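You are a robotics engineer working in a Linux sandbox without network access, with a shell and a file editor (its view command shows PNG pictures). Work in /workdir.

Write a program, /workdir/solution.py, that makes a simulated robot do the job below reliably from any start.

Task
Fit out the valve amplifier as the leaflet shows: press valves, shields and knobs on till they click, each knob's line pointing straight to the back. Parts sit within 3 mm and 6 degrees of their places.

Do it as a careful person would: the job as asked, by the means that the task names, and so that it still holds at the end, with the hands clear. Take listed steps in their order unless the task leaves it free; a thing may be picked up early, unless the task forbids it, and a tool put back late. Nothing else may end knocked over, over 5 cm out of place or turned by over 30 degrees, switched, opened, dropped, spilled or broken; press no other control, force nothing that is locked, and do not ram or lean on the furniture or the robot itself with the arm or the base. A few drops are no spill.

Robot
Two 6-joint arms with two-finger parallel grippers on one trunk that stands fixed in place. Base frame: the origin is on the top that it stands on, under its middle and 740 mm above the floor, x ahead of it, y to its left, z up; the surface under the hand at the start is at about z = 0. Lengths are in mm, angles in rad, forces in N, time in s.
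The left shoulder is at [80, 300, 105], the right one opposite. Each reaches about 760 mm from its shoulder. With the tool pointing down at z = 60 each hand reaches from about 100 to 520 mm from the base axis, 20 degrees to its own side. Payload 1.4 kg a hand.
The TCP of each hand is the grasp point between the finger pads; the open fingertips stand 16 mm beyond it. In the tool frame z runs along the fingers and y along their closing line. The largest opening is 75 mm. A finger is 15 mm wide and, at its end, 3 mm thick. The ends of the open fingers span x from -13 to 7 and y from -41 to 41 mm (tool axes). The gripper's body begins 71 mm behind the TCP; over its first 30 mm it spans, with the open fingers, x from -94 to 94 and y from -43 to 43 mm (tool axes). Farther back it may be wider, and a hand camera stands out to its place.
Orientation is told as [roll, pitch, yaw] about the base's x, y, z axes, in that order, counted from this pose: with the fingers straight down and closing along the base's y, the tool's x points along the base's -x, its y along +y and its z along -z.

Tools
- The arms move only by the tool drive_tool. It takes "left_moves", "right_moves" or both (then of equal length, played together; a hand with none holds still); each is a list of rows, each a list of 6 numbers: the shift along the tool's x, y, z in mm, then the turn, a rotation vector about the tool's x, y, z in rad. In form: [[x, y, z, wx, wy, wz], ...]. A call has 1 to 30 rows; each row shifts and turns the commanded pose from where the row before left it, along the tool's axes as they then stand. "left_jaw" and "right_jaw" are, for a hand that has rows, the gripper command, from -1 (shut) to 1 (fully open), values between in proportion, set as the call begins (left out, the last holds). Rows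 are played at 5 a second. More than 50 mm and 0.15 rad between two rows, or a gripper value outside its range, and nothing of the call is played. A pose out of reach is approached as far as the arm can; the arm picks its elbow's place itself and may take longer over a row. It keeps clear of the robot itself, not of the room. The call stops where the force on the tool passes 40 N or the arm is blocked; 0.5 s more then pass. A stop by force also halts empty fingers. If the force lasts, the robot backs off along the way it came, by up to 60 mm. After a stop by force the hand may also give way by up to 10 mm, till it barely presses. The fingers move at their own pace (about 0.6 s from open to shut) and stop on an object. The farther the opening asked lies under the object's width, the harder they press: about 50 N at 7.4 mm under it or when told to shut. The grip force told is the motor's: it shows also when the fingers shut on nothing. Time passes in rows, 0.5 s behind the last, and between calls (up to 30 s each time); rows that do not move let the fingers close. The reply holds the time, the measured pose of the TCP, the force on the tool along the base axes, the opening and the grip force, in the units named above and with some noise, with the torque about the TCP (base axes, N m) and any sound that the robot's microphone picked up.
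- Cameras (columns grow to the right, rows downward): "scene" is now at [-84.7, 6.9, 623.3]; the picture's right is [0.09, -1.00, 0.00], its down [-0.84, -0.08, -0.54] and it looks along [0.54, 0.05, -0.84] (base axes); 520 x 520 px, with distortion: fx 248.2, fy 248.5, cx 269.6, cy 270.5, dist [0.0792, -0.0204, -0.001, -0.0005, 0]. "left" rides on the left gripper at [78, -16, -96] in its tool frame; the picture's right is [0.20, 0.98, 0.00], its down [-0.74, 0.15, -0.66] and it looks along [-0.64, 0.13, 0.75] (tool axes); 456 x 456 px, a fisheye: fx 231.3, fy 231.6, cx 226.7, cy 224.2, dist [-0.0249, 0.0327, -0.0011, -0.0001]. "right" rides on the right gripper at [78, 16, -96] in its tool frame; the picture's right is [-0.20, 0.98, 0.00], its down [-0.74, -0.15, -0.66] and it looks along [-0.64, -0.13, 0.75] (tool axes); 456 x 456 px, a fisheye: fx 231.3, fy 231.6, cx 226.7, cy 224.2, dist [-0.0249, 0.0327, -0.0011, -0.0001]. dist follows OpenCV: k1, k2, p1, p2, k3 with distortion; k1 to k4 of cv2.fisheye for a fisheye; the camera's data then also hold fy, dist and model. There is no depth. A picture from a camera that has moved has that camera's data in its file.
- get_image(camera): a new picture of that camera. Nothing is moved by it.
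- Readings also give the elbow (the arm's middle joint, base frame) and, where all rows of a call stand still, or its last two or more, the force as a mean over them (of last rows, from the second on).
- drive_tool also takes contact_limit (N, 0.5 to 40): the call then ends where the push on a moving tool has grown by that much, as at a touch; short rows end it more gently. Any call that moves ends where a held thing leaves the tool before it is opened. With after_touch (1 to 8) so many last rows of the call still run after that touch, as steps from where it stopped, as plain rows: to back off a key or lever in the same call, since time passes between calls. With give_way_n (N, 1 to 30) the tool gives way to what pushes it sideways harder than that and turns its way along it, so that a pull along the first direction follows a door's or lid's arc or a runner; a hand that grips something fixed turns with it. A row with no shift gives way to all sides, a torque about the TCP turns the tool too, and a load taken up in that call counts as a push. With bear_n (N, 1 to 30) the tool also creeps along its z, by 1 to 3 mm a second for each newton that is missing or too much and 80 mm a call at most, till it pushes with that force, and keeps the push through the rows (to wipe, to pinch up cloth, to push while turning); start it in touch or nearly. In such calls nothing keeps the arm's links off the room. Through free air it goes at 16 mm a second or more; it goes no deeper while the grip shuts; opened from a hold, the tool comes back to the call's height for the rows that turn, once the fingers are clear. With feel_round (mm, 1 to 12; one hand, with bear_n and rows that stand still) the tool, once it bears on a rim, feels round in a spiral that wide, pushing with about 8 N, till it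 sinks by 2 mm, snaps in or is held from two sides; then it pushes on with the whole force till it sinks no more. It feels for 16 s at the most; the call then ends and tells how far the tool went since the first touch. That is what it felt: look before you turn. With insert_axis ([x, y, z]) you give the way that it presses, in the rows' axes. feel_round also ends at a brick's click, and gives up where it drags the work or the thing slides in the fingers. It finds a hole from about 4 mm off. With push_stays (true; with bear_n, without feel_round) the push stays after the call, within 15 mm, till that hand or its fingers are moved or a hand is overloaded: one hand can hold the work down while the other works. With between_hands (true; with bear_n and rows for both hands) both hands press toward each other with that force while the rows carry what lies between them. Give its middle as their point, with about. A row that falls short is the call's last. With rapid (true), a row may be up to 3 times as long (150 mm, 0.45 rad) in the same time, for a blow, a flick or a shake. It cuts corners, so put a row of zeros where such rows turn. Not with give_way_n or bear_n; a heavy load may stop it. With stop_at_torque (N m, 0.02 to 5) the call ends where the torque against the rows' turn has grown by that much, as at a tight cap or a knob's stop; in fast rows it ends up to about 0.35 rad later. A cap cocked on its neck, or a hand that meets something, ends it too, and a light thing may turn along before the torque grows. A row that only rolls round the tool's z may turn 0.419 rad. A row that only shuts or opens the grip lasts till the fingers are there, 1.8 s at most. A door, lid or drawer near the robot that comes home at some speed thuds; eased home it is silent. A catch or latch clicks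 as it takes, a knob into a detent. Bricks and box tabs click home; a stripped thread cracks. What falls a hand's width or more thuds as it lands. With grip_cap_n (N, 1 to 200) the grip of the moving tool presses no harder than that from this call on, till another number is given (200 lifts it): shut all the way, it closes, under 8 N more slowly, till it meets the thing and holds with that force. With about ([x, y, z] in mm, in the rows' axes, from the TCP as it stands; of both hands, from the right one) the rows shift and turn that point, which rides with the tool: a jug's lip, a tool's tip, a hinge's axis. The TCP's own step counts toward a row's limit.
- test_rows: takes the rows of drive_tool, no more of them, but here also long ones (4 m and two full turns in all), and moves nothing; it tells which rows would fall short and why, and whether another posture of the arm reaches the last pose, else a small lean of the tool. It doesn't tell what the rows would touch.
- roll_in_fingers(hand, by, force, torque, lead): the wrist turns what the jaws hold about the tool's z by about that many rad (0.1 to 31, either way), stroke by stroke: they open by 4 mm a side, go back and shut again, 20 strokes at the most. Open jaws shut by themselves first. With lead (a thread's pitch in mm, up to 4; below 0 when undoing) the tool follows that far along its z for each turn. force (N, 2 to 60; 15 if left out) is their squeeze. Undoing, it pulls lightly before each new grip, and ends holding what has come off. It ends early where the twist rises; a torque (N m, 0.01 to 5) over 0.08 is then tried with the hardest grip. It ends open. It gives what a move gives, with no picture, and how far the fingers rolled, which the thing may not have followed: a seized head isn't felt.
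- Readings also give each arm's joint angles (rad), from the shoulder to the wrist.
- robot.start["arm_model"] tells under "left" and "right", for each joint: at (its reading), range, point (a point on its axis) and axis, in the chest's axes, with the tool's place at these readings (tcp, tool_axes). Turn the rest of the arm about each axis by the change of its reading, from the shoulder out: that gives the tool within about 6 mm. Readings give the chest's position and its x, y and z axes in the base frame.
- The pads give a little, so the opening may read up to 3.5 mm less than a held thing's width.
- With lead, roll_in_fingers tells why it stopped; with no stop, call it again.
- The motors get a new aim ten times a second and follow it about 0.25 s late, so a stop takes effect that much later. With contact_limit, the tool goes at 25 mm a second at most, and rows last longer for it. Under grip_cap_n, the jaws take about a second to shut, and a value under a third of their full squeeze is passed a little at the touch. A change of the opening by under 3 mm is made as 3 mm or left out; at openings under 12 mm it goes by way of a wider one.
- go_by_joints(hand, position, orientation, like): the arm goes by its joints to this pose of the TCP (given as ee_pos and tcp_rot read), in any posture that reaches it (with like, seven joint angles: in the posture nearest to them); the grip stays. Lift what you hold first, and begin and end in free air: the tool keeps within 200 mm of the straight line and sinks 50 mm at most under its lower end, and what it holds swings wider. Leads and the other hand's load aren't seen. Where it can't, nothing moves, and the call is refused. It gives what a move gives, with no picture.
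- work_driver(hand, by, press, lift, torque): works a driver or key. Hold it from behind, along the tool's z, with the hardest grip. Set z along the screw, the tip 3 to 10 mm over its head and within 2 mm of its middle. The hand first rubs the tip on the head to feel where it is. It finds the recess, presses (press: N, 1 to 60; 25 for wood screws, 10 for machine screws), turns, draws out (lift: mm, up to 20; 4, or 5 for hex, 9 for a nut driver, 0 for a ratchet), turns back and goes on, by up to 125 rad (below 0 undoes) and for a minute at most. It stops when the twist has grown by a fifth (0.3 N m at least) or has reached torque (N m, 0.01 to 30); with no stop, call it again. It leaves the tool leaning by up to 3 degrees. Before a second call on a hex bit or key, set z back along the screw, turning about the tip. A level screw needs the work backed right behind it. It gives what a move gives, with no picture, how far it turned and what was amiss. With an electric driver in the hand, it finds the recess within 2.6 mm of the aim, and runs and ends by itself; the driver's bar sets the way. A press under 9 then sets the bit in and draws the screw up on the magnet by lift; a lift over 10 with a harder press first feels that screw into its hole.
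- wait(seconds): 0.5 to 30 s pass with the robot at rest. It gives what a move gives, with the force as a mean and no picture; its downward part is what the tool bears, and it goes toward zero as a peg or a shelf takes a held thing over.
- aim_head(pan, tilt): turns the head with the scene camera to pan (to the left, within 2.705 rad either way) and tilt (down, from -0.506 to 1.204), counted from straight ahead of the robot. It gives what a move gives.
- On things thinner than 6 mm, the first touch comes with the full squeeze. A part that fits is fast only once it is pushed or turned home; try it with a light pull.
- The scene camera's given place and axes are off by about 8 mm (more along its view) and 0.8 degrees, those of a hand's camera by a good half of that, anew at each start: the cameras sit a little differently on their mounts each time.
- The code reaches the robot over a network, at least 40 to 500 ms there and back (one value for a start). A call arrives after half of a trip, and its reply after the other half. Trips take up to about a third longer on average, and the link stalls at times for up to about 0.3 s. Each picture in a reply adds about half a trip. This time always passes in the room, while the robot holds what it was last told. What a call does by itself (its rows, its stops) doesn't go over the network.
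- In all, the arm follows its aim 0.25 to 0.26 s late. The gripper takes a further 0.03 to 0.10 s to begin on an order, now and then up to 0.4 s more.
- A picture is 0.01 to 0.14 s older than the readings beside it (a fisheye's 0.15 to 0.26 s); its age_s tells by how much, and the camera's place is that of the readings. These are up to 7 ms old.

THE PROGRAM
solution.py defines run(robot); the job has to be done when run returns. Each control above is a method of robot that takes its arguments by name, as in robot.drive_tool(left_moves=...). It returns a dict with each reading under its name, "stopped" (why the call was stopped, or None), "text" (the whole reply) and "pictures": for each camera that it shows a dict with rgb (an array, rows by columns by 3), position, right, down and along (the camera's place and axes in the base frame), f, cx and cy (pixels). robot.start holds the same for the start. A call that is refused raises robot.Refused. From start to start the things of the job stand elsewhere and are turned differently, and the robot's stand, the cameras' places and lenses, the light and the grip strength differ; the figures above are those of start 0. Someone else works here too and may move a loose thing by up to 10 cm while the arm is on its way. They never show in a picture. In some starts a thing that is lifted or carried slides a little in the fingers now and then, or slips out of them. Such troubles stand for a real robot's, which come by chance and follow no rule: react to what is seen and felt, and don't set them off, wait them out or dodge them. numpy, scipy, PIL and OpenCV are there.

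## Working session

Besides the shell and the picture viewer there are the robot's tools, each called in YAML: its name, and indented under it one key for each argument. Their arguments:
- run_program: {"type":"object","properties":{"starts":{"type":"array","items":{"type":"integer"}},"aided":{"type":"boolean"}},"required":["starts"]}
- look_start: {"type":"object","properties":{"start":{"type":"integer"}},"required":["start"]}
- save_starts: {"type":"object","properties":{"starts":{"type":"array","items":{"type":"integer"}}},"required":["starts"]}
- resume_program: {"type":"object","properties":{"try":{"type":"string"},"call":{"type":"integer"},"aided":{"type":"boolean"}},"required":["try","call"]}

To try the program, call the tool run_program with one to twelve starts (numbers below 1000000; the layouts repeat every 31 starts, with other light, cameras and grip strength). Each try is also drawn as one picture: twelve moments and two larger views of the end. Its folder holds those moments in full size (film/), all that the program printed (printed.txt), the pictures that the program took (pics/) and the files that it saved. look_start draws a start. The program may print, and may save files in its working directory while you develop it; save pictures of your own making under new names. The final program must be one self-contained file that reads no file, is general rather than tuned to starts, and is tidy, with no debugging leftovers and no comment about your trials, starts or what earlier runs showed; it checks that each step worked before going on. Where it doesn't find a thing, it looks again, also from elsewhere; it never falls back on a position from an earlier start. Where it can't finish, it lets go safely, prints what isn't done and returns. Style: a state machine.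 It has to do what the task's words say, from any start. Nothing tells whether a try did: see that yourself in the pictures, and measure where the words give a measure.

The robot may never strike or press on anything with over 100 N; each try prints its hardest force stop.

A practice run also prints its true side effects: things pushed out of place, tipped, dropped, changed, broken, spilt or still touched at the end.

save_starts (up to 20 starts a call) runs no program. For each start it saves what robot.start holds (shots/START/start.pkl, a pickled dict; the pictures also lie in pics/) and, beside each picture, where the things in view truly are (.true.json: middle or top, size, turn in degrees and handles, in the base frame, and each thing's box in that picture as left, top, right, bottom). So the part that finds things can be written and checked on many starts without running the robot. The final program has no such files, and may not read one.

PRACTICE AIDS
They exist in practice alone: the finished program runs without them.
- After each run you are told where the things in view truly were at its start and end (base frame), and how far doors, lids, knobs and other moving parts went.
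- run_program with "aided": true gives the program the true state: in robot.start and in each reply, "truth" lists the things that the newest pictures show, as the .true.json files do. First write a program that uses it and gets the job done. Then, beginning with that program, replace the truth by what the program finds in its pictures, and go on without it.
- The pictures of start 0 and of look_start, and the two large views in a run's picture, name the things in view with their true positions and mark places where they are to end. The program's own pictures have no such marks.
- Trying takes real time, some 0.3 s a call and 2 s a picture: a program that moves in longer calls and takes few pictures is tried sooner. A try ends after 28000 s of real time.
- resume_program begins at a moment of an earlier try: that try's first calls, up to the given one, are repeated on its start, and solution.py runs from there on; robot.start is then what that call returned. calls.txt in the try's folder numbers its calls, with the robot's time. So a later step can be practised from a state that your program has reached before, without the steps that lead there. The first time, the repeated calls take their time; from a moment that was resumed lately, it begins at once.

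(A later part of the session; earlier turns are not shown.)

```bash
cd /workdir; ls -la . src dev data runs | head -150; wc -l src/*.py dev/*.py; df -h . | tail -1; free -m
```

```text
.:
total 208
drwxr-xr-x 10 agent agent   4096 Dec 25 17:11 .
drwxr-xr-x 22 root  root    4096 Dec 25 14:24 ..
-rw-r--r--  1 agent agent    245 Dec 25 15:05 build.py
drwxr-xr-x  2 agent agent   4096 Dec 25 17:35 data
drwxr-xr-x  2 agent agent   4096 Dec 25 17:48 dev
-rw-r--r--  1 agent agent   1015 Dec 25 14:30 kin.py
-rw-r--r--  1 agent agent    849 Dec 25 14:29 lst.py
-rw-r--r--  1 agent agent    588 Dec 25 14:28 mont.py
drwxr-xr-x  2 agent agent   4096 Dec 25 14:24 pics
drwxr-xr-x 36 agent agent   4096 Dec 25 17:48 runs
drwxr-xr-x 33 agent agent   4096 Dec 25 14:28 shots
-rw-r--r--  1 agent agent 152491 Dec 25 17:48 solution.py
drwxr-xr-x  2 agent agent   4096 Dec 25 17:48 src
drwxr-xr-x  2 agent agent   4096 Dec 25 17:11 src_v0
drwxr-xr-x  3 agent agent   4096 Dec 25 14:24 start0

data:
total 581264
drwxr-xr-x  2 agent agent      4096 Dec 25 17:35 .
drwxr-xr-x 10 agent agent      4096 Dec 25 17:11 ..
-rw-r--r--  1 agent agent  32030583 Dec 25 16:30 018_start10.pkl
-rw-r--r--  1 agent agent  30373043 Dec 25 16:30 018_start13.pkl
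-rw-r--r--  1 agent agent  21511351 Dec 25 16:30 019_start0.pkl
-rw-r--r--  1 agent agent  20659473 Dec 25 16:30 019_start1.pkl
-rw-r--r--  1 agent agent  19608755 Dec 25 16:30 019_start12.pkl
-rw-r--r--  1 agent agent  17933355 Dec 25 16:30 019_start17.pkl
-rw-r--r--  1 agent agent  20083328 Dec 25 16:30 019_start19.pkl
-rw-r--r--  1 agent agent   1327449 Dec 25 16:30 019_start2.pkl
-rw-r--r--  1 agent agent  20399347 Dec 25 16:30 019_start23.pkl
-rw-r--r--  1 agent agent  22396974 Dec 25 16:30 019_start26.pkl
-rw-r--r--  1 agent agent  21700900 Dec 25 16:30 019_start28.pkl
-rw-r--r--  1 agent agent  31463585 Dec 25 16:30 019_start4.pkl
-rw-r--r--  1 agent agent  19649309 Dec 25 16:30 019_start8.pkl
-rw-r--r--  1 agent agent   2821521 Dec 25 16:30 019_start9.pkl
-rw-r--r--  1 agent agent      2686 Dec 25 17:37 found_start0.pkl
-rw-r--r--  1 agent agent      2686 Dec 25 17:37 found_start1.pkl
-rw-r--r--  1 agent agent      2686 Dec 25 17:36 found_start10.pkl
-rw-r--r--  1 agent agent      2686 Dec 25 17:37 found_start12.pkl
-rw-r--r--  1 agent agent      2686 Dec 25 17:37 found_start13.pkl
-rw-r--r--  1 agent agent      2686 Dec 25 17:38 found_start17.pkl
-rw-r--r--  1 agent agent      2686 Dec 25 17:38 found_start19.pkl
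-rw-r--r--  1 agent agent      2686 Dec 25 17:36 found_start23.pkl
-rw-r--r--  1 agent agent      2522 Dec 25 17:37 found_start26.pkl
-rw-r--r--  1 agent agent      2686 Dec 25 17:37 found_start28.pkl
-rw-r--r--  1 agent agent      2686 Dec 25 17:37 found_start4.pkl
-rw-r--r--  1 agent agent      2686 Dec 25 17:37 found_start8.pkl
-rw-r--r--  1 agent agent      4595 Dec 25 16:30 lying0.tab
-rw-r--r--  1 agent agent      1790 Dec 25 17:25 net0.log
-rw-r--r--  1 agent agent    281080 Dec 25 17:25 net0.npy
-rw-r--r--  1 agent agent    281080 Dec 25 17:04 net00.npy
-rw-r--r--  1 agent agent    281080 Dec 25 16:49 t0.0015.npy
-rw-r--r--  1 agent agent    281080 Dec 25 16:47 t0.004.npy
-rw-r--r--  1 agent agent 312020009 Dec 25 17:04 train0.set

dev:
total 48908
drwxr-xr-x  2 agent agent     4096 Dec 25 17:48 .
drwxr-xr-x 10 agent agent     4096 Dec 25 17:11 ..
-rw-r--r--  1 agent agent     2906 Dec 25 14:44 amp.py
-rw-r--r--  1 agent agent     8228 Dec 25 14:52 base.py
-rw-r--r--  1 agent agent   858339 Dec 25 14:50 cal.pkl
-rw-r--r--  1 agent agent     1289 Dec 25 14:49 cal1.py
-rw-r--r--  1 agent agent     2667 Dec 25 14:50 cal2.py
-rw-r--r--  1 agent agent     1241 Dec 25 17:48 embed.py
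-rw-r--r--  1 agent agent     1964 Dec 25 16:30 lab0.py
-rw-r--r--  1 agent agent     1806 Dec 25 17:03 labels0.py
-rw-r--r--  1 agent agent      918 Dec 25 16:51 layouts.py
-rw-r--r--  1 agent agent      367 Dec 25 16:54 lib.py
-rw-r--r--  1 agent agent   788964 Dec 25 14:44 map.pkl
-rw-r--r--  1 agent agent 24518214 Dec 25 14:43 map0.pkl
-rw-r--r--  1 agent agent     2886 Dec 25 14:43 meas.py
-rw-r--r--  1 agent agent     2275 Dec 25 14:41 mkmap.py
-rw-r--r--  1 agent agent     2537 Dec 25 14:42 mkmap2.py
-rw-r--r--  1 agent agent     2542 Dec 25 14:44 mkmap3.py
-rw-r--r--  1 agent agent      137 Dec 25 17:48 names.py
-rw-r--r--  1 agent agent      732 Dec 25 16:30 pack.py
-rw-r--r--  1 agent agent 23729332 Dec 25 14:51 pics1.pkl
-rw-r--r--  1 agent agent     1539 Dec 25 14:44 print.b64
-rw-r--r--  1 agent agent      603 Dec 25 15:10 show.py
-rw-r--r--  1 agent agent     4941 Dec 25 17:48 spy.py
-rw-r--r--  1 agent agent     1183 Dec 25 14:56 stiff.py
-rw-r--r--  1 agent agent     1532 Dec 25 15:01 t_cal.py
-rw-r--r--  1 agent agent     2191 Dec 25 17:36 t_find.py
-rw-r--r--  1 agent agent     1678 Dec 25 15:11 t_fric.py
-rw-r--r--  1 agent agent      849 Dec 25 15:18 t_id.py
-rw-r--r--  1 agent agent     1751 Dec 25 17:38 t_plan.py
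-rw-r--r--  1 agent agent     1748 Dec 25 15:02 t_self.py
-rw-r--r--  1 agent agent     1393 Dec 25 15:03 t_self2.py
-rw-r--r--  1 agent agent    10277 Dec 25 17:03 train.py
-rw-r--r--  1 agent agent     2358 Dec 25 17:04 truth.py
-rw-r--r--  1 agent agent      791 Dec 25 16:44 v_knob.py
-rw-r--r--  1 agent agent     1703 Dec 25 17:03 vis.py
-rw-r--r--  1 agent agent     3373 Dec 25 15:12 x1.py
-rw-r--r--  1 agent agent     1844 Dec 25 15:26 x2.py
-rw-r--r--  1 agent agent     4029 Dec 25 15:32 x3.py
-rw-r--r--  1 agent agent     6224 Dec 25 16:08 x4.py
-rw-r--r--  1 agent agent     5607 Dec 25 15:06 x_common.py

runs:
total 144
drwxr-xr-x 36 agent agent 4096 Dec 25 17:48 .
drwxr-xr-x 10 agent agent 4096 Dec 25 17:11 ..
drwxr-xr-x  3 agent agent 4096 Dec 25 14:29 003_start10
drwxr-xr-x  4 agent agent 4096 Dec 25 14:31 004_start0
drwxr-xr-x  4 agent agent 4096 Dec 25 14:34 005_start0
drwxr-xr-x  4 agent agent 4096 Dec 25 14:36 006_start13
drwxr-xr-x  4 agent agent 4096 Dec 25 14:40 007_start5
drwxr-xr-x  4 agent agent 4096 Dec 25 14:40 007_start9
drwxr-xr-x  4 agent agent 4096 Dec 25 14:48 008_start15
drwxr-xr-x  4 agent agent 4096 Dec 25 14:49 008_start3
drwxr-xr-x  4 agent agent 4096 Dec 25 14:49 008_start8
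drwxr-xr-x  4 agent agent 4096 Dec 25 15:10 009_start22
drwxr-xr-x  4 agent agent 4096 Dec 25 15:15 010_start22
drwxr-xr-x  4 agent agent 4096 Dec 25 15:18 011_start22
drwxr-xr-x  4 agent agent 4096 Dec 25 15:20 012_start22
drwxr-xr-x  4 agent agent 4096 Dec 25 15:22 013_start22
drwxr-xr-x  4 agent agent 4096 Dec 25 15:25 014_start22
drwxr-xr-x  4 agent agent 4096 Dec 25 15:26 015_start22
drwxr-xr-x  4 agent agent 4096 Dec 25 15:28 016_start22
drwxr-xr-x  4 agent agent 4096 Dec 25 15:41 017_start22
drwxr-xr-x  4 agent agent 4096 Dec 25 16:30 018_start10
drwxr-xr-x  4 agent agent 4096 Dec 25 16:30 018_start13
drwxr-xr-x  4 agent agent 4096 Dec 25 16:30 019_start0
drwxr-xr-x  4 agent agent 4096 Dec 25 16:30 019_start1
drwxr-xr-x  4 agent agent 4096 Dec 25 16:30 019_start12
drwxr-xr-x  4 agent agent 4096 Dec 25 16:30 019_start17
drwxr-xr-x  4 agent agent 4096 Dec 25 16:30 019_start19
drwxr-xr-x  4 agent agent 4096 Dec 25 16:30 019_start2
drwxr-xr-x  4 agent agent 4096 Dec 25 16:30 019_start23
drwxr-xr-x  4 agent agent 4096 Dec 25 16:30 019_start26
drwxr-xr-x  4 agent agent 4096 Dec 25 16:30 019_start28
drwxr-xr-x  4 agent agent 4096 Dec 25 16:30 019_start4
drwxr-xr-x  4 agent agent 4096 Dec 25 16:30 019_start8
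drwxr-xr-x  4 agent agent 4096 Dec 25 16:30 019_start9
drwxr-xr-x  4 agent agent 4096 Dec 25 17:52 020_start41
drwxr-xr-x  4 agent agent 4096 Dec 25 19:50 020_start44

src:
total 164
drwxr-xr-x  2 agent agent  4096 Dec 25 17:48 .
drwxr-xr-x 10 agent agent  4096 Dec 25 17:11 ..
-rw-r--r--  1 agent agent  8586 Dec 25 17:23 a_geometry.py
-rw-r--r--  1 agent agent 11685 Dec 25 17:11 b_amp.py
-rw-r--r--  1 agent agent  8161 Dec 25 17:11 c_space.py
-rw-r--r--  1 agent agent 11250 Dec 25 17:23 d_arm.py
-rw-r--r--  1 agent agent  3053 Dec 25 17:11 e_parts.py
-rw-r--r--  1 agent agent  7398 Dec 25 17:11 f_sight.py
-rw-r--r--  1 agent agent  6557 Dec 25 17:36 f_table.py
   227 src/a_geometry.py
   212 src/b_amp.py
   166 src/c_space.py
   220 src/d_arm.py
    73 src/e_parts.py
   144 src/f_sight.py
   115 src/f_table.py
   146 src/g_plan.py
   405 src/h_job.py
   486 src/w_weights.py
    46 dev/amp.py
   161 dev/base.py
    23 dev/cal1.py
    37 dev/cal2.py
    17 dev/embed.py
    28 dev/lab0.py
    26 dev/labels0.py
    17 dev/layouts.py
     7 dev/lib.py
    48 dev/meas.py
    33 dev/mkmap.py
    48 dev/mkmap2.py
    49 dev/mkmap3.py
     1 dev/names.py
    14 dev/pack.py
    11 dev/show.py
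    63 dev/spy.py
    21 dev/stiff.py
    24 dev/t_cal.py
    32 dev/t_find.py
    23 dev/t_fric.py
    15 dev/t_id.py
    25 dev/t_plan.py
    39 dev/t_self.py
    23 dev/t_self2.py
   134 dev/train.py
    29 dev/truth.py
     9 dev/v_knob.py
    20 dev/vis.py
    48 dev/x1.py
    30 dev/x2.py
    53 dev/x3.py
    89 dev/x4.py
    85 dev/x_common.py
  3522 total
/dev/vda        252G  4.6G   77G   6% /
               total        used        free      shared  buff/cache   available
Mem:            3984         311        3638          13         270        3673
Swap:              0           0           0
```

```bash
cd /workdir; cat src/a_geometry.py src/c_space.py
```

```text
import base64
import zlib
from contextlib import suppress

import cv2
import numpy as np
from scipy.optimize import least_squares
from scipy.spatial.transform import Rotation

DEG = np.pi / 180
EX, EY, EZ = np.eye(3)


# ---------------------------------------------------------------- geometry

def rot(v):
    return cv2.Rodrigues(np.asarray(v, float))[0]


def rotvec(R):
    return Rotation.from_matrix(R).as_rotvec()


def pose(R=np.eye(3), p=(0, 0, 0)):
    R, p = np.asarray(R, float), np.asarray(p, float)
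    T = np.zeros(np.broadcast_shapes(R.shape[:-2], p.shape[:-1]) + (4, 4))
    T[..., :3, :3], T[..., :3, 3], T[..., 3, 3] = R, p, 1
    return T


def inv(T):
    R = np.swapaxes(T[..., :3, :3], -1, -2)
    return pose(R, -(R @ T[..., :3, 3:])[..., 0])


def apply(T, X):
    return np.asarray(X, float) @ np.swapaxes(T[..., :3, :3], -1, -2) + T[..., None, :3, 3] \
        if T.ndim > 2 else np.asarray(X, float) @ T[:3, :3].T + T[:3, 3]


def moved(T, shift):
    return pose(T[..., :3, :3], T[..., :3, 3] + shift)


def nudged(T, x):
    """T turned by the rotation vector x[:3] and shifted by x[3:], in its own axes."""
    return T @ pose(rot(x[:3]), x[3:])


def norm(v):
    return np.sqrt(np.square(v).sum(-1))


def unit(v):
    v = np.asarray(v, float)
    return v / (norm(v)[..., None] + 1e-12)


def wrap(angle):
    return (angle + np.pi) % (2 * np.pi) - np.pi


def turn(axis, angle):
    """Rotations about a coordinate axis (0, 1 or 2) for an array of angles."""
    c, s = np.cos(angle), np.sin(angle)
    i, j = (axis + 1) % 3, (axis + 2) % 3
    R = np.zeros(np.shape(angle) + (3, 3))
    R[..., axis, axis], R[..., i, i], R[..., j, j], R[..., i, j], R[..., j, i] = 1, c, c, -s, s
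    return R


def frame_along(axis, hint=(0.8, 0.6, 0)):
    """Rotations that take z to the given axes, and x as near to the hint as can be."""
    y = unit(np.cross(axis, hint))
    return np.stack([np.cross(y, axis), y, axis], -1)


def swing(a, b):
    """The least rotation that takes the direction a to b."""
    normal = np.cross(a, b)
    return rot(unit(normal) * np.arctan2(norm(normal), a @ b))


# ---------------------------------------------------------------- kinematics
# Joints: azimuth, shoulder, elbow, wrist pitch, wrist yaw, roll; the frame sits under the arm's base axis.

SIDE = {'left': 1.0, 'right': -1.0}
DOWN = np.diag([-1.0, 1.0, -1.0])
JOINT_AXIS = (2, 1, 1, 1, 2, 0)
JOINT_AT = np.array([[0, 0, 0], [20, 0, 105], [0, 0, 264], [245, 0, 60], [74, 0, 0], [0, 0, 0]], float)
JOINT_LOW = np.array([-2.3, -1.535, -1.535, -1.535, -1.3, -2.059])
JOINT_HIGH = np.array([2.3, 2.059, 1.483, 1.535, 1.3, 2.059])
FLANGE = pose([[0, 0, 1], [0, 1, 0], [-1, 0, 0]], [166.3, 0, -44])
LINK_MASSES = [(1, (0, 0, 189), 1.4), (2, (177, 0, 43), 0.9), (3, (74, 0, 0), 0.45), (4, (35, 0, 0), 0.35),
               (5, (76, 0, -4), 0.6)]


def links(q):
    """Frames of the six links and of the tool, for joint angles (..., 6)."""
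    T, frames = np.eye(4), []
    for i in range(6):
        T = T @ pose(turn(JOINT_AXIS[i], q[..., i]), JOINT_AT[i])
        frames.append(T)
    return np.stack(frames + [T @ FLANGE], -3)


def joint_axes(frames):
    return np.stack([frames[..., i, :3, JOINT_AXIS[i]] for i in range(6)], -2)


def jacobian(frames, point):
    """Rows 0 to 2: how the joints move a point that rides on the tool; rows 3 to 5: how they turn it."""
    axes = joint_axes(frames)
    return np.swapaxes(np.concatenate([np.cross(axes, point[..., None, :] - frames[..., :6, :3, 3]), axes], -1), -1, -2)


def gravity_torque(frames):
    axes, torque = joint_axes(frames), 0
    for link, at, mass in LINK_MASSES:
        lever = (frames[..., link, :3, :] @ [*at, 1])[..., None, :] - frames[..., :6, :3, 3]
        torque = torque + (np.arange(6) <= link) * (axes * np.cross(lever, -9.81e-3 * mass * EZ)).sum(-1)
    return torque


def solve_joints(T):
    """Joint angles for tool poses (..., 4, 4); the elbow reads far out of range where the pose is out of reach."""
    upper, fore, bend = 264.0, np.hypot(245, 60), np.arctan2(60, 245)
    x, z = T[..., :3, 0], T[..., :3, 2]
    wrist = T[..., :3, 3] - 166.3 * z - 44.0 * x - 105 * EZ
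    azimuth = np.arctan2(wrist[..., 1], wrist[..., 0])
    axes = turn(2, azimuth)
    out, side = axes[..., 0], axes[..., 1]
    yaw = np.arcsin(np.clip((z * side).sum(-1), -1, 1))
    pitch = np.arctan2(-z[..., 2], (z * out).sum(-1))
    normal = out * np.sin(pitch)[..., None] + EZ * np.cos(pitch)[..., None]
    roll = np.arctan2((x * np.cross(normal, z)).sum(-1), -(x * normal).sum(-1))
    reach, height = norm(wrist[..., :2]) - 20 - 74 * np.cos(pitch), wrist[..., 2] + 74 * np.sin(pitch)
    span = np.hypot(reach, height)
    cosine = (upper ** 2 + span ** 2 - fore ** 2) / (2 * upper * span)
    shoulder = np.arctan2(reach, height) - np.arccos(np.clip(cosine, -1, 1))
    slope = np.arctan2(upper * np.cos(shoulder) - height, reach - upper * np.sin(shoulder)) + bend
    elbow = np.where(np.abs(cosine) < 0.99, slope - shoulder, -3.0)
    return np.stack([azimuth, shoulder, elbow, pitch - slope, yaw, roll], -1)


def joint_margin(q):
    return np.minimum(q - JOINT_LOW, JOINT_HIGH - q).min(-1)


def tool_axes(heading, tilt=0.0, lean=0.0):
    """Fingers down with the camera behind, facing heading; tilt swings them forward, lean to the left."""
    heading, tilt, lean = np.broadcast_arrays(heading, tilt, lean)
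    return turn(2, heading) @ turn(0, lean) @ turn(1, -tilt) @ DOWN


def camera_mount(side):
    along, right = unit([-0.6433, 0.1332 * side, 0.7539]), np.array([0.203 * side, 0.9792, 0])
    right = unit(right - along * (along @ right))
    return pose(np.column_stack([right, np.cross(along, right), along]), [78.25, -16.2 * side, -96.1])


# ---------------------------------------------------------------- cameras

def given_pose(picture):
    u, _, vt = np.linalg.svd(np.column_stack([picture['right'], picture['down'], picture['along']]))
    return pose(u @ vt, picture['position'])


def sample(image, uv, method=cv2.INTER_LINEAR):
    uv = np.asarray(uv, np.float32)
    flat = uv.reshape(-1, 2)
    padded = np.concatenate([flat, np.zeros((-len(flat) % 512, 2), np.float32)]).reshape(-1, 512, 2)
    values = cv2.remap(image, padded, None, method).reshape(-1, *image.shape[2:])
    return values[:len(flat)].reshape(uv.shape[:-1] + image.shape[2:])


class View:
    """A picture, with its lens and the pose T of its camera."""

    def __init__(self, picture, T):
        self.rgb, self.T = np.asarray(picture['rgb']), T
        self.focal = np.array([picture['f'], picture['fy']])
        self.centre = np.array([picture['cx'], picture['cy']])
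        self.dist = np.asarray(picture['dist'], float)
        self.fisheye = picture['model'] == 'fisheye'
        self.level = np.log(self.rgb[::4, ::4] + np.float32(10)).mean()

    @property
    def eye(self):
        return self.T[:3, 3]

    def project(self, X, T=None):
        T = self.T if T is None else T
        c, k = (np.asarray(X, float) - T[:3, 3]) @ T[:3, :3], self.dist
        if self.fisheye:
            r = norm(c[..., :2]) + 1e-9
            t = np.arctan2(r, c[..., 2])
            t2 = np.minimum(t * t, 2.5)
            ab = c[..., :2] * (t * (1 + t2 * (k[0] + t2 * (k[1] + t2 * (k[2] + t2 * k[3])))) / r)[..., None]
        else:
            ab = c[..., :2] / np.maximum(c[..., 2:], 1e-3)
            r2 = np.minimum(np.square(ab).sum(-1, keepdims=True), 3.0)
            tangential = k[[3, 2]]
            ab = ab * (1 + r2 * (k[0] + r2 * (k[1] + r2 * k[4])) + 2 * (ab @ tangential)[..., None]) + r2 * tangential
        return ab * self.focal + self.centre

    def rays(self, uv):
        ab, k = (np.asarray(uv, float) - self.centre) / self.focal, self.dist
        if self.fisheye:
            r = norm(ab)[..., None] + 1e-9
            t = r
            for _ in range(6):
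                t2 = t * t
                t = r / (1 + t2 * (k[0] + t2 * (k[1] + t2 * (k[2] + t2 * k[3]))))
            d = np.concatenate([ab / r * np.sin(t), np.cos(t)], -1)
        else:
            ab = cv2.undistortPoints(ab.reshape(-1, 1, 2), np.eye(3), k).reshape(ab.shape)
            d = unit(np.concatenate([ab, np.ones_like(ab[..., :1])], -1))
        return d @ self.T[:3, :3].T

    def on_plane(self, uv, z):
        d = self.rays(uv)
        return self.eye + d * (z - self.eye[2]) / d[..., 2:]

    def inside(self, uv, border=4):
        within = ((uv > border) & (uv < self.rgb.shape[0] - 1 - border)).all(-1)
        return within & (norm(uv - self.centre) < 268 - border) if self.fisheye else within


# ---------------------------------------------------------------- free space

def spheres(radius, *spans):
    """Spheres (x, y, z, radius) on a grid; each span is a number or (first, last, count)."""
    axes = [np.linspace(*span) if isinstance(span, tuple) else [span] for span in spans]
    return np.stack(np.meshgrid(*axes, [radius]), -1).reshape(-1, 4)


# A finger's slices along the tool's z: z, back edge, thickness.
FINGER_SLICES = [(14, -10, 4), (10, -15, 5), (5, -19, 6), (0, -23, 7), (-6, -27, 9), (-13, -33, 11), (-21, -39, 14),
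                 (-31, -48, 18), (-43, -58, 23)]
FINGER = np.concatenate([spheres(t / 2, (5 - t / 2, back + t / 2, 4), t / 2, z) for z, back, t in FINGER_SLICES])
PALM = np.concatenate([spheres(16, (-12, -88, 4), (-32, 32, 4), -67), spheres(32, -44, 0, (-95, -170, 4)),
                       spheres(18, -82, 0, -90)])
# Spheres that ride on the links, by link.
LINK_SPHERES = {0: spheres(48, (0, 20, 2), 0, (45, 105, 2)), 1: spheres(42, 0, 0, (50, 264, 6)),
                2: np.concatenate([spheres(36, (20, 200, 6), 0, 58), spheres(42, 245, 0, 60)]),
                3: np.concatenate([spheres(35, 74, 0, (0, 70, 3)), spheres(35, 35, 0, 45)])}


def hand_spheres(side, opening):
    finger = FINGER + [0, opening / 2, 0, 0]
    slider = spheres(15, (-10, -55, 3), opening / 2 + 12, -62)
    camera = np.concatenate([spheres(21, 82, -17 * side, -104), spheres(10, (55, -5, 5), -8 * side, -114)])
    return np.concatenate([finger, finger * [1, -1, 1, 1], slider, slider * [1, -1, 1, 1], PALM, camera])


class Box:
    def __init__(self, T, half):
        self.T, self.half, self.centre, self.reach = T, np.asarray(half, float), T[:3, 3], norm(np.asarray(half))

    def distance(self, X):
        d = np.abs((X - self.centre) @ self.T[:3, :3]) - self.half
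        return norm(np.maximum(d, 0)) + np.minimum(d.max(-1), 0)


def block(low, high):
    return Box(pose(p=np.add(low, high) / 2), np.subtract(high, low) / 2)


class Rod:
    def __init__(self, start, end, radius):
        self.centre, self.axis, self.half = np.add(start, end) / 2, unit(np.subtract(end, start)), norm(np.subtract(end, start)) / 2
        self.radius, self.reach = radius, np.hypot(self.half, radius)

    def distance(self, X):
        d = X - self.centre
        along = d @ self.axis
        out, over = np.sqrt(np.maximum(np.square(d).sum(-1) - along ** 2, 0)) - self.radius, np.abs(along) - self.half
        return np.hypot(np.maximum(out, 0), np.maximum(over, 0)) + np.minimum(np.maximum(out, over), 0)


class Cluster:
    def __init__(self, balls):
        self.points, self.radii, self.centre = balls[:, :3], balls[:, 3], balls[:, :3].mean(0)
        self.reach = (norm(self.points - self.centre) + self.radii).max()

    def distance(self, X):
        square = np.square(X).sum(1)[:, None] - 2 * X @ self.points.T + np.square(self.points).sum(1)
        return (np.sqrt(square.clip(0)) - self.radii).min(1)


def gaps(X, radii, obstacles, far=30.0):
    """How far each of the spheres with centres X (..., 3) stays from the obstacles and the table, up to far."""
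    flat, radii = X.reshape(-1, 3), np.broadcast_to(radii, X.shape[:-1]).ravel()
    gap, square = np.minimum(flat[:, 2] - radii, far), np.square(flat).sum(1)
    low, high = flat.min(0), flat.max(0)
    for obstacle in obstacles:
        c = obstacle.centre
        if norm(c - c.clip(low, high)) < obstacle.reach + far + 50:
            near = np.flatnonzero(square - 2 * flat @ c + c @ c < np.square(far + radii + obstacle.reach))
            gap[near] = np.minimum(gap[near], obstacle.distance(flat[near]) - radii[near])
    return gap.reshape(X.shape[:-1])


# What the hand must stay clear of on its own arm, by link; None is the frame of the base.
OWN_BODY = {None: [block([-60, -96, -10], [37, 96, 55])],
            0: [Rod([-10, 0, 0], [-10, 0, 120], 55)],
            1: [Rod([0, -26, 0], [0, 26, 0], 44), Rod([0, 0, 0], [0, 0, 264], 33)]}
AMPLIFIER = [block([-97, -171, 0], [96, 171, DECK]), block([-110, -171, 10], [-90, 171, 45]),
             block([13, 88, DECK], [87, 160, 113]), block([13, -160, DECK], [87, -88, 113]),
             *(Rod(p * [1, 1, 0], p, r) for r, places in ((17.5, LARGE_SOCKETS), (12.5, SMALL_SOCKETS), (6, SHAFTS))
               for p in places)]
LEAFLET = Box(pose(turn(1, 19 * DEG), [266, 0, 130]), [6, 300, 146])
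LEADS = [block([120, -535, 0], [197, -406, 14]), block([-35, -535, 0], [120, -410, 4])]


class Space:
    """The room for one arm, with its present opening and load, among a list of obstacles."""

    def __init__(self, arm, obstacles, opening=None, load=None):
        self.arm, self.obstacles = arm, obstacles
        self.hand = hand_spheres(arm.side, arm.opening if opening is None else opening)
        if load is not None:
            self.hand = np.concatenate([self.hand, load])

    def gaps(self, q):
        """The gaps of the hand's spheres, and the least room that is left otherwise, for joint angles (n, 6)."""
        frames = self.arm.cal.frames(q)
        hand, wrist = apply(frames[:, 6], self.hand[:, :3]), apply(frames[:, 3], LINK_SPHERES[3][:, :3])
        room = np.where(joint_margin(q) > 0.04, 30.0, -30.0)
        for link in (1, 2, 3):
            balls = LINK_SPHERES[link]
            room = np.minimum(room, gaps(apply(frames[:, link], balls[:, :3]), balls[:, 3], self.obstacles).min(1))
        outer = self.hand[:, 3] > 3.2
        X, radii = np.concatenate([hand[:, outer], wrist], 1), np.concatenate([self.hand[outer, 3], LINK_SPHERES[3][:, 3]])
        for link, solids in OWN_BODY.items():
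            local = apply(inv(self.arm.cal.base if link is None else frames[:, link]), X)
            for solid in solids:
                room = np.minimum(room, 4 * ((solid.distance(local) - radii).min(1) - 5))
        return gaps(hand, self.hand[:, 3], self.obstacles), room

    def clearance(self, q):
        hand, room = self.gaps(q)
        return np.minimum(hand.min(1), room)

    def route(self, start, goal, rng, margin=14.0):
        """Joint angles from start to goal with straight, clear ways between them, or None."""
        ends = np.array([start, goal])
        at_ends = self.clearance(ends)

        def free(q):
            wanted = (at_ends - 0.5 + 0.08 * travel(q[:, None] - ends)).min(1).clip(max=margin)
            return self.clearance(q) > wanted

        def open_way(a, b):
            q = np.linspace(a, b, int(travel(b - a) / 14) + 2)
            return free(q[len(q) // 8::4]).all() and free(q).all()

        if open_way(start, goal):
            return [start, goal]
        trees = [[start]], [[goal]]
        for attempt in range(400):
            spread = min(0.25 + attempt / 100, 1.0) * np.array([0.5, 0.6, 0.6, 1, 0.7, 0.7])
            side = attempt % 2
            centre = trees[side][rng.integers(len(trees[side]))][-1] if attempt % 6 > 3 else \
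                start + rng.uniform(-0.1, 1.1) * (goal - start)
            choices = centre + spread * (rng.normal(size=(6, 6)) - [0, 0.5, 0.5, 0, 0, 0])
            for q in choices[free(choices)][:1]:
                nearest = [min(tree, key=lambda way: travel(way[-1] - q)) for tree in trees]
                linked = [open_way(way[-1], q) for way in nearest]
                if all(linked):
                    return shortened(nearest[0] + [q] + nearest[1][::-1], open_way, rng)
                for tree, way, reached in zip(trees, nearest, linked):
                    if reached:
                        tree.append(way + [q])
        return None


def travel(dq):
    """About how far the hand moves, in mm, for a change of the joint angles."""
    return norm(dq * [400, 400, 400, 250, 180, 130])


def shortened(way, open_way, rng):
    for _ in range(12):
        if len(way) < 3:
            break
        i, j = np.sort(rng.choice(len(way) - 1, 2, replace=False))
        a, b = (way[k] + rng.choice([end, rng.random()]) * (way[k + 1] - way[k]) for k, end in ((i, 0), (j, 1)))
        if open_way(a, b):
            way = way[:i + 1] + [a, b] + way[j + 1:]
            way = way[:1] + [q for before, q in zip(way, way[1:]) if travel(q - before) > 1e-6]
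    return way
```

```bash
cd /workdir; cat src/d_arm.py src/e_parts.py
```

```text
# ---------------------------------------------------------------- the arms

class Setback(Exception):
    """A step did not work; the state machine looks again and tries anew."""


class NoWay(Setback):
    """An arm can't get somewhere; it hasn't moved."""


class Arm:
    """One arm: its readings, its command, and moves that make up for the friction in its joints."""
    STIFFNESS = np.array([80, 80, 80, 10, 10, 10.0])
    MOST_LEAD = 0.26

    def __init__(self, robot, name, world):
        self.robot, self.name, self.side = robot, name, SIDE[name]
        self.root = pose(p=[60, 300 * self.side, 0])
        self.cal = Calibration(self.side, inv(world) @ self.root)
        self.rest = solve_joints(pose(tool_axes(0.9 * self.side, 0.6), turn(2, 0.9 * self.side) @ [260, 0, 250]))
        self.slack, self.bias, self.q = np.zeros(6), np.zeros(6), self.joints_in(robot.start)
        self.command, self.correction, self.clicked = self.q, np.eye(4), False
        self.note(robot.start)

    def joints_in(self, reply):
        R = Rotation.from_euler('xyz', reply[self.name + '_tcp_rot']).as_matrix() @ DOWN
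        return solve_joints(inv(self.root) @ pose(R, reply[self.name + '_ee_pos']))

    def pass_through(self, q):
        self.slack, self.q = (self.slack + (q - self.q) / Calibration.MEAN[12:18]).clip(-1, 1), q

    def note(self, reply):
        self.reply = reply
        self.pass_through(self.joints_in(reply))
        self.opening = reply[self.name + '_width']
        self.clicked |= 'snap' in reply['text'] or 'click' in reply['text']

    @property
    def T(self):
        return self.correction @ self.cal.frames(self.q, self.slack)[6]

    def readings_for(self, T, slack=0.0):
        return self.cal.readings_for(inv(self.correction) @ T, slack)

    @staticmethod
    def friction(q):
        """How far each joint stays behind its command when it moves up, and when it moves down."""
        torque = gravity_torque(links(q))
        width = [6, 5, 1, 12, 9, 11.5] + np.abs(torque) * [0, 1.8, 3.1, 6, 12, 0]
        return 1e-3 * (np.array([width, -width]) - torque * [0, 0.3, 0.5, 1, 7, 0])

    def look(self, pushing=False):
        """A picture of the hand's camera. Where the print shows, it gives the camera's pose, and a free arm learns from it."""
        picture = self.robot.get_image(camera=self.name)['pictures'][self.name]
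        T, slope = self.cal.camera(self.q, self.slack)
        view, spread = View(picture, T), slope @ self.cal.covariance @ slope.T + self.cal.NOISE * (40 if pushing else 1)
        for doubt in (1, 10):
            tracked, view.patches, information = track_print(view, doubt * spread)
            if view.patches >= 5:
                view.T = tracked
                break
        if view.patches >= 8 and not pushing:
            self.cal.learn(self.q, self.slack, tracked, information)
        if view.patches >= 5 and not pushing:
            self.correction = tracked @ inv(self.cal.camera(self.q, self.slack)[0])
        view.arm, view.tool, view.doubt = self, view.T @ inv(self.cal.mount), 0.35 if view.patches >= 8 else 1.5
        return view

    def rows(self, commands):
        """Rows that lead through joint commands, in whole tenths of a mm and mrad, and the command that they end at."""
        aim, rows = links(self.command)[6], []
        for goal in links(np.reshape(commands, (-1, 6)))[:, 6]:
            step = inv(aim) @ goal
            shift, spin = step[:3, 3].round(1), rotvec(step[:3, :3]).round(3)
            rows.append([*map(float, shift), *map(float, spin)])
            aim = aim @ pose(rot(spin), shift)
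        return rows, solve_joints(aim)

    def play(self, commands, still=0, opening=None, **options):
        """Plays joint commands as rows, then some rows that stand still."""
        if opening is not None:
            options[self.name + '_jaw'] = float(np.clip(opening / 37.5 - 1, -1, 1))
        while True:
            batch, commands = commands[:28], commands[28:]
            rows, last = self.rows(batch)
            reply = self.robot.drive_tool(**options, **{self.name + '_moves': rows + [[0.0] * 6] * still * (not commands)})
            stopped = reply['stopped'] or 'out of reach' in reply['text'] and 'out of reach'
            if len(batch) > 3 and not stopped:
                self.pass_through(self.joints_in(reply) + batch[-4] - batch[-1])
            self.note(reply)
            self.command = self.q if stopped else last
            if stopped:
                raise Setback(f'the {self.name} arm was stopped: {stopped}')
            if not commands:
                return

    def commands_along(self, way, pace):
        """Commands at most pace mm apart that take the joints along a way, each leading by its friction."""
        way, steps = [self.q, *way[1:]], []
        for a, b in zip(way, way[1:]):
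            turning = norm((b - a)[[0, 4, 5]]) + abs((b - a)[1:4].sum())
            count = int(max(travel(b - a) / pace, turning / 0.09)) + 1
            steps += list(np.linspace(a, b, count + 1)[1:])
        lead, commands = self.command - self.q, []
        for a, b in zip([self.q] + steps, steps):
            lead = lead + (self.bias + np.where(b > a, *self.friction(b)) - lead) * np.minimum(np.abs(b - a) / 0.003, 1) ** 2
            commands.append(b + lead)
        return self.within_row_limits(commands)

    def within_row_limits(self, commands):
        steps = []
        for a, b, row in zip([self.command] + commands, commands, np.array(self.rows(commands)[0])):
            steps += list(np.linspace(a, b, int(max(norm(row[:3]) / 45, norm(row[3:]) / 0.135)) + 2)[1:])
        return steps

    def can_follow(self, way):
        commands = self.commands_along(way, 30)
        picked = commands[::-1][::len(commands) // 30 + 1][::-1]
        return 'short' not in self.robot.test_rows(**{self.name + '_moves': self.rows(picked)[0]})['text']

    def follow(self, way, pace=30, still=2, **options):
        commands = self.commands_along(way, pace)
        if travel(way[-1] - self.q) > 150:
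            self.correction = np.eye(4)
        self.play(commands, still, **options)
        if len(commands) > 2:
            self.learn_bias(commands[-1] - commands[-2] if travel(way[-1] - way[-2]) > 20 else np.zeros(6))

    def line(self, T, start=None):
        """Joint angles along the straight line of the tool to T."""
        start = self.T if start is None else start
        shift, spin = T[:3, 3] - start[:3, 3], rotvec(T[:3, :3] @ start[:3, :3].T)
        fractions = np.linspace(0, 1, int(max(norm(shift) / 8, norm(spin) / 0.06)) + 2)
        poses = np.array([pose(rot(f * spin) @ start[:3, :3], start[:3, 3] + f * shift) for f in fractions])
        q = self.readings_for(poses)
        return list(self.readings_for(poses, np.sign(q[-1] - q[-2])))

    def lead_to_move(self, direction):
        """The lead at which joints move in a direction; for direction 0, the middle of their friction."""
        up, down = self.friction(self.q)
        return self.bias + (up + down) / 2 + direction * (up - down) / 2

    def learn_bias(self, step):
        """Joints that have just moved through free air show how far the command has crept."""
        miss = self.command - self.q - self.lead_to_move(np.sign(step))
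        self.bias = self.bias + 0.35 * miss.clip(-0.02, 0.02) * (np.abs(step) > 0.006)

    def slope(self, point):
        return jacobian(self.cal.frames(self.q), apply(self.T, point))[:3]

    def wrist_step(self, point, goal):
        """Turns of the shoulder and the wrist that bring a point of the tool to the goal, and the wrist's share in mm."""
        slope, step = self.slope(point), np.zeros(6)
        step[[1, 3, 4]] = np.linalg.solve(slope[:, [1, 3, 4]], goal - apply(self.T, point))
        return step, (step * norm(slope.T))[3:5]

    def aim(self, point, goal, within=0.4, tries=10):
        """Turns the wrist till the shoulder alone would lower the point onto the goal; gives the miss that is left."""
        extra = np.zeros(6)
        for attempt in range(tries + 1):
            step, miss = self.wrist_step(point, goal)
            if np.abs(miss).max() < within or attempt == tries:
                return norm(miss)
            step[1], step[3:5] = 0, step[3:5] * (np.abs(miss) > 0.8 * within)
            before, direction = self.q, np.sign(step)
            self.step_to(self.q + step + self.lead_to_move(direction) + extra * (direction * extra > 0))
            short = step - (self.q - before)
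            extra = np.where(direction * short > 0, extra * (direction * extra > 0) + short, 0)
            self.learn_bias(self.q - before)

    def step_to(self, command, rows=1):
        self.play(self.within_row_limits(list(np.linspace(self.command, command, rows + 1)[1:])), still=2)

    def raised(self, T, point, rise):
        """The tool's pose from which the shoulder alone lowers a point of it by rise, to end at T."""
        q = self.readings_for(T)
        q[1] += rise / jacobian(self.cal.frames(q), apply(T, point))[2, 1]
        return self.correction @ self.cal.frames(q)[6]

    def push(self, T, point, force):
        """Pushes down with a point of the tool, which keeps its height and otherwise takes the pose T."""
        q = self.readings_for(moved(T, (apply(self.T, point) - apply(T, point))[2] * EZ), self.slack)
        self.step_to(q + self.lead_to_move(0) + self.push_lead(q, apply(self.T, point), force), 3)

    def push_till_click(self, T, point, forces):
        with suppress(Setback):
            for force in forces:
                if not self.clicked:
                    self.push(T, point, force)

    def relax(self):
        self.step_to(self.q + self.lead_to_move(0), 4)

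    def sink(self, point, height):
        """Takes a point of the tool to a height by the shoulder alone; all other joints rest in their friction."""
        step = np.eye(6)[1] * (height - apply(self.T, point)[2]) / self.slope(point)[2, 1]
        self.step_to(self.q + self.lead_to_move(np.sign(step)))
        self.step_to(self.command + step, int(abs(height - apply(self.T, point)[2]) / 2.5) + 1)

    def push_lead(self, q, point, force):
        """The lead that makes the joints at q push straight down with a force, at a point of the world."""
        frames = self.cal.frames(q)
        return -force * jacobian(frames, np.asarray(point))[..., 2, :] / 1000 * (1 / self.STIFFNESS + self.cal.values[6:12])

    def push_limit(self, q, point):
        """The hardest push that the joints at q can lead by."""
        lead = self.push_lead(q, point, 1.0)
        spare = np.where(lead > 0, JOINT_HIGH - q, q - JOINT_LOW) - 0.04
        return (spare.clip(0, self.MOST_LEAD) / (np.abs(lead) + 1e-9)).min(-1)

    def grip(self, opening, force=200):
        self.play([], still=1, opening=opening, grip_cap_n=force)

    def solids(self, q=None, opening=None):
        frames = self.cal.frames(self.q if q is None else q)
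        groups = [(frames[link], balls) for link, balls in LINK_SPHERES.items()]
        groups.append((frames[6], hand_spheres(self.side, self.opening if opening is None else opening)))
        return [Cluster(np.column_stack([apply(T, balls[:, :3]), balls[:, 3]])) for T, balls in groups]


# ---------------------------------------------------------------- the parts

SPINS = pose(turn(2, np.arange(0, 360, 10) * DEG))


class Kind:
    """A kind of part. Its frame sits in its foot, with z along its axis and, on a knob, x along its line.

    width is what the fingers meet at the given heights. Above its seat, the foot is carried at lift and lands on a
    rim at entry. A push of trial sinks it well below the rim if it has found its way in; one of snap takes it home."""

    def __init__(self, name, length, radius, width, heights, lift, entry, trial, snap):
        self.name, self.length, self.radius, self.width = name, length, radius, width
        self.lift, self.entry, self.trial, self.snap = lift, entry, trial, snap
        height, tilt, depth = (g.ravel() for g in np.meshgrid(heights, np.arange(-180, 180, 7.5) * DEG, (0, 6, 11)))
        self.grasps = pose(tool_axes(0, tilt), height[:, None] * EZ) @ pose(p=3 * EX - depth[:, None] * EZ)
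        self.fitting = (height - (16 - depth) * np.cos(tilt) - 7.5 * np.abs(np.sin(tilt)) > 5.4) & (np.abs(tilt) < 68 * DEG)
        self.costs = 0.15 * depth + 0.08 * np.abs(height - heights[0]) + 3 * np.square(tilt - 0.1).clip(max=1)


RECTIFIER = Kind('rectifier', 89, 19, 37, (52, 58), 22, 11, 13, 27)
POWER = Kind('power valve', 85, 16, 29.5, (56, 48, 66), 22, 11, 13, 27)
PREAMP = Kind('preamp valve', 58, 10.5, 21, (36, 28, 44), 18, 7.5, 13, 20)
SHIELD = Kind('shield', 62, 14, 28, (44, 32, 53), 66, 6, 0, 32)
KNOB = Kind('knob', 18, 13.5, 21, (11.5, 13.5, 15.5), 24, 13, 0, 25)
KINDS = [RECTIFIER, POWER, PREAMP, SHIELD, KNOB]


class Part:
    def __init__(self, kind, T):
        self.kind, self.T, self.tries = kind, T, 0

    @property
    def axis(self):
        return self.T[:3, 2]

    @property
    def ends(self):
        return apply(self.T, [[0, 0, 0], [0, 0, self.kind.length]])

    @property
    def centre(self):
        return self.ends.mean(0)

    @property
    def tilt(self):
        return np.arccos(np.clip(self.T[2, 2], -1, 1))

    def placed(self, centre, axis):
        R = swing(self.axis, axis) @ self.T[:3, :3]
        return Part(self.kind, pose(R, centre - self.kind.length / 2 * axis))

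    def stands_at(self, seat):
        return self.kind is seat.kind and self.tilt < 15 * DEG and norm((self.ends[0] - seat.ends[0])[:2]) < 6

    def solid(self):
        return Rod(*self.ends, self.kind.radius)

    def balls(self):
        r, length = self.kind.radius, self.kind.length
        return np.column_stack([apply(self.T, np.outer(np.linspace(0.6 * r, length - 0.6 * r, 5), EZ)), [r] * 5])


def seats(kind, places, height):
    return [Part(kind, pose(p=[x, y, DECK + height])) for x, y, _ in places]


# The leaflet's steps; within each, the seats that are farthest from the parts come first.
STEPS = [seats(RECTIFIER, LARGE_SOCKETS[:1], 0.5), seats(POWER, LARGE_SOCKETS[:0:-1], 0.5),
         seats(PREAMP, SMALL_SOCKETS[::-1], 0), seats(SHIELD, SMALL_SOCKETS, 1), seats(KNOB, SHAFTS, 2)]
SEATS = [seat for step in STEPS for seat in step]
```

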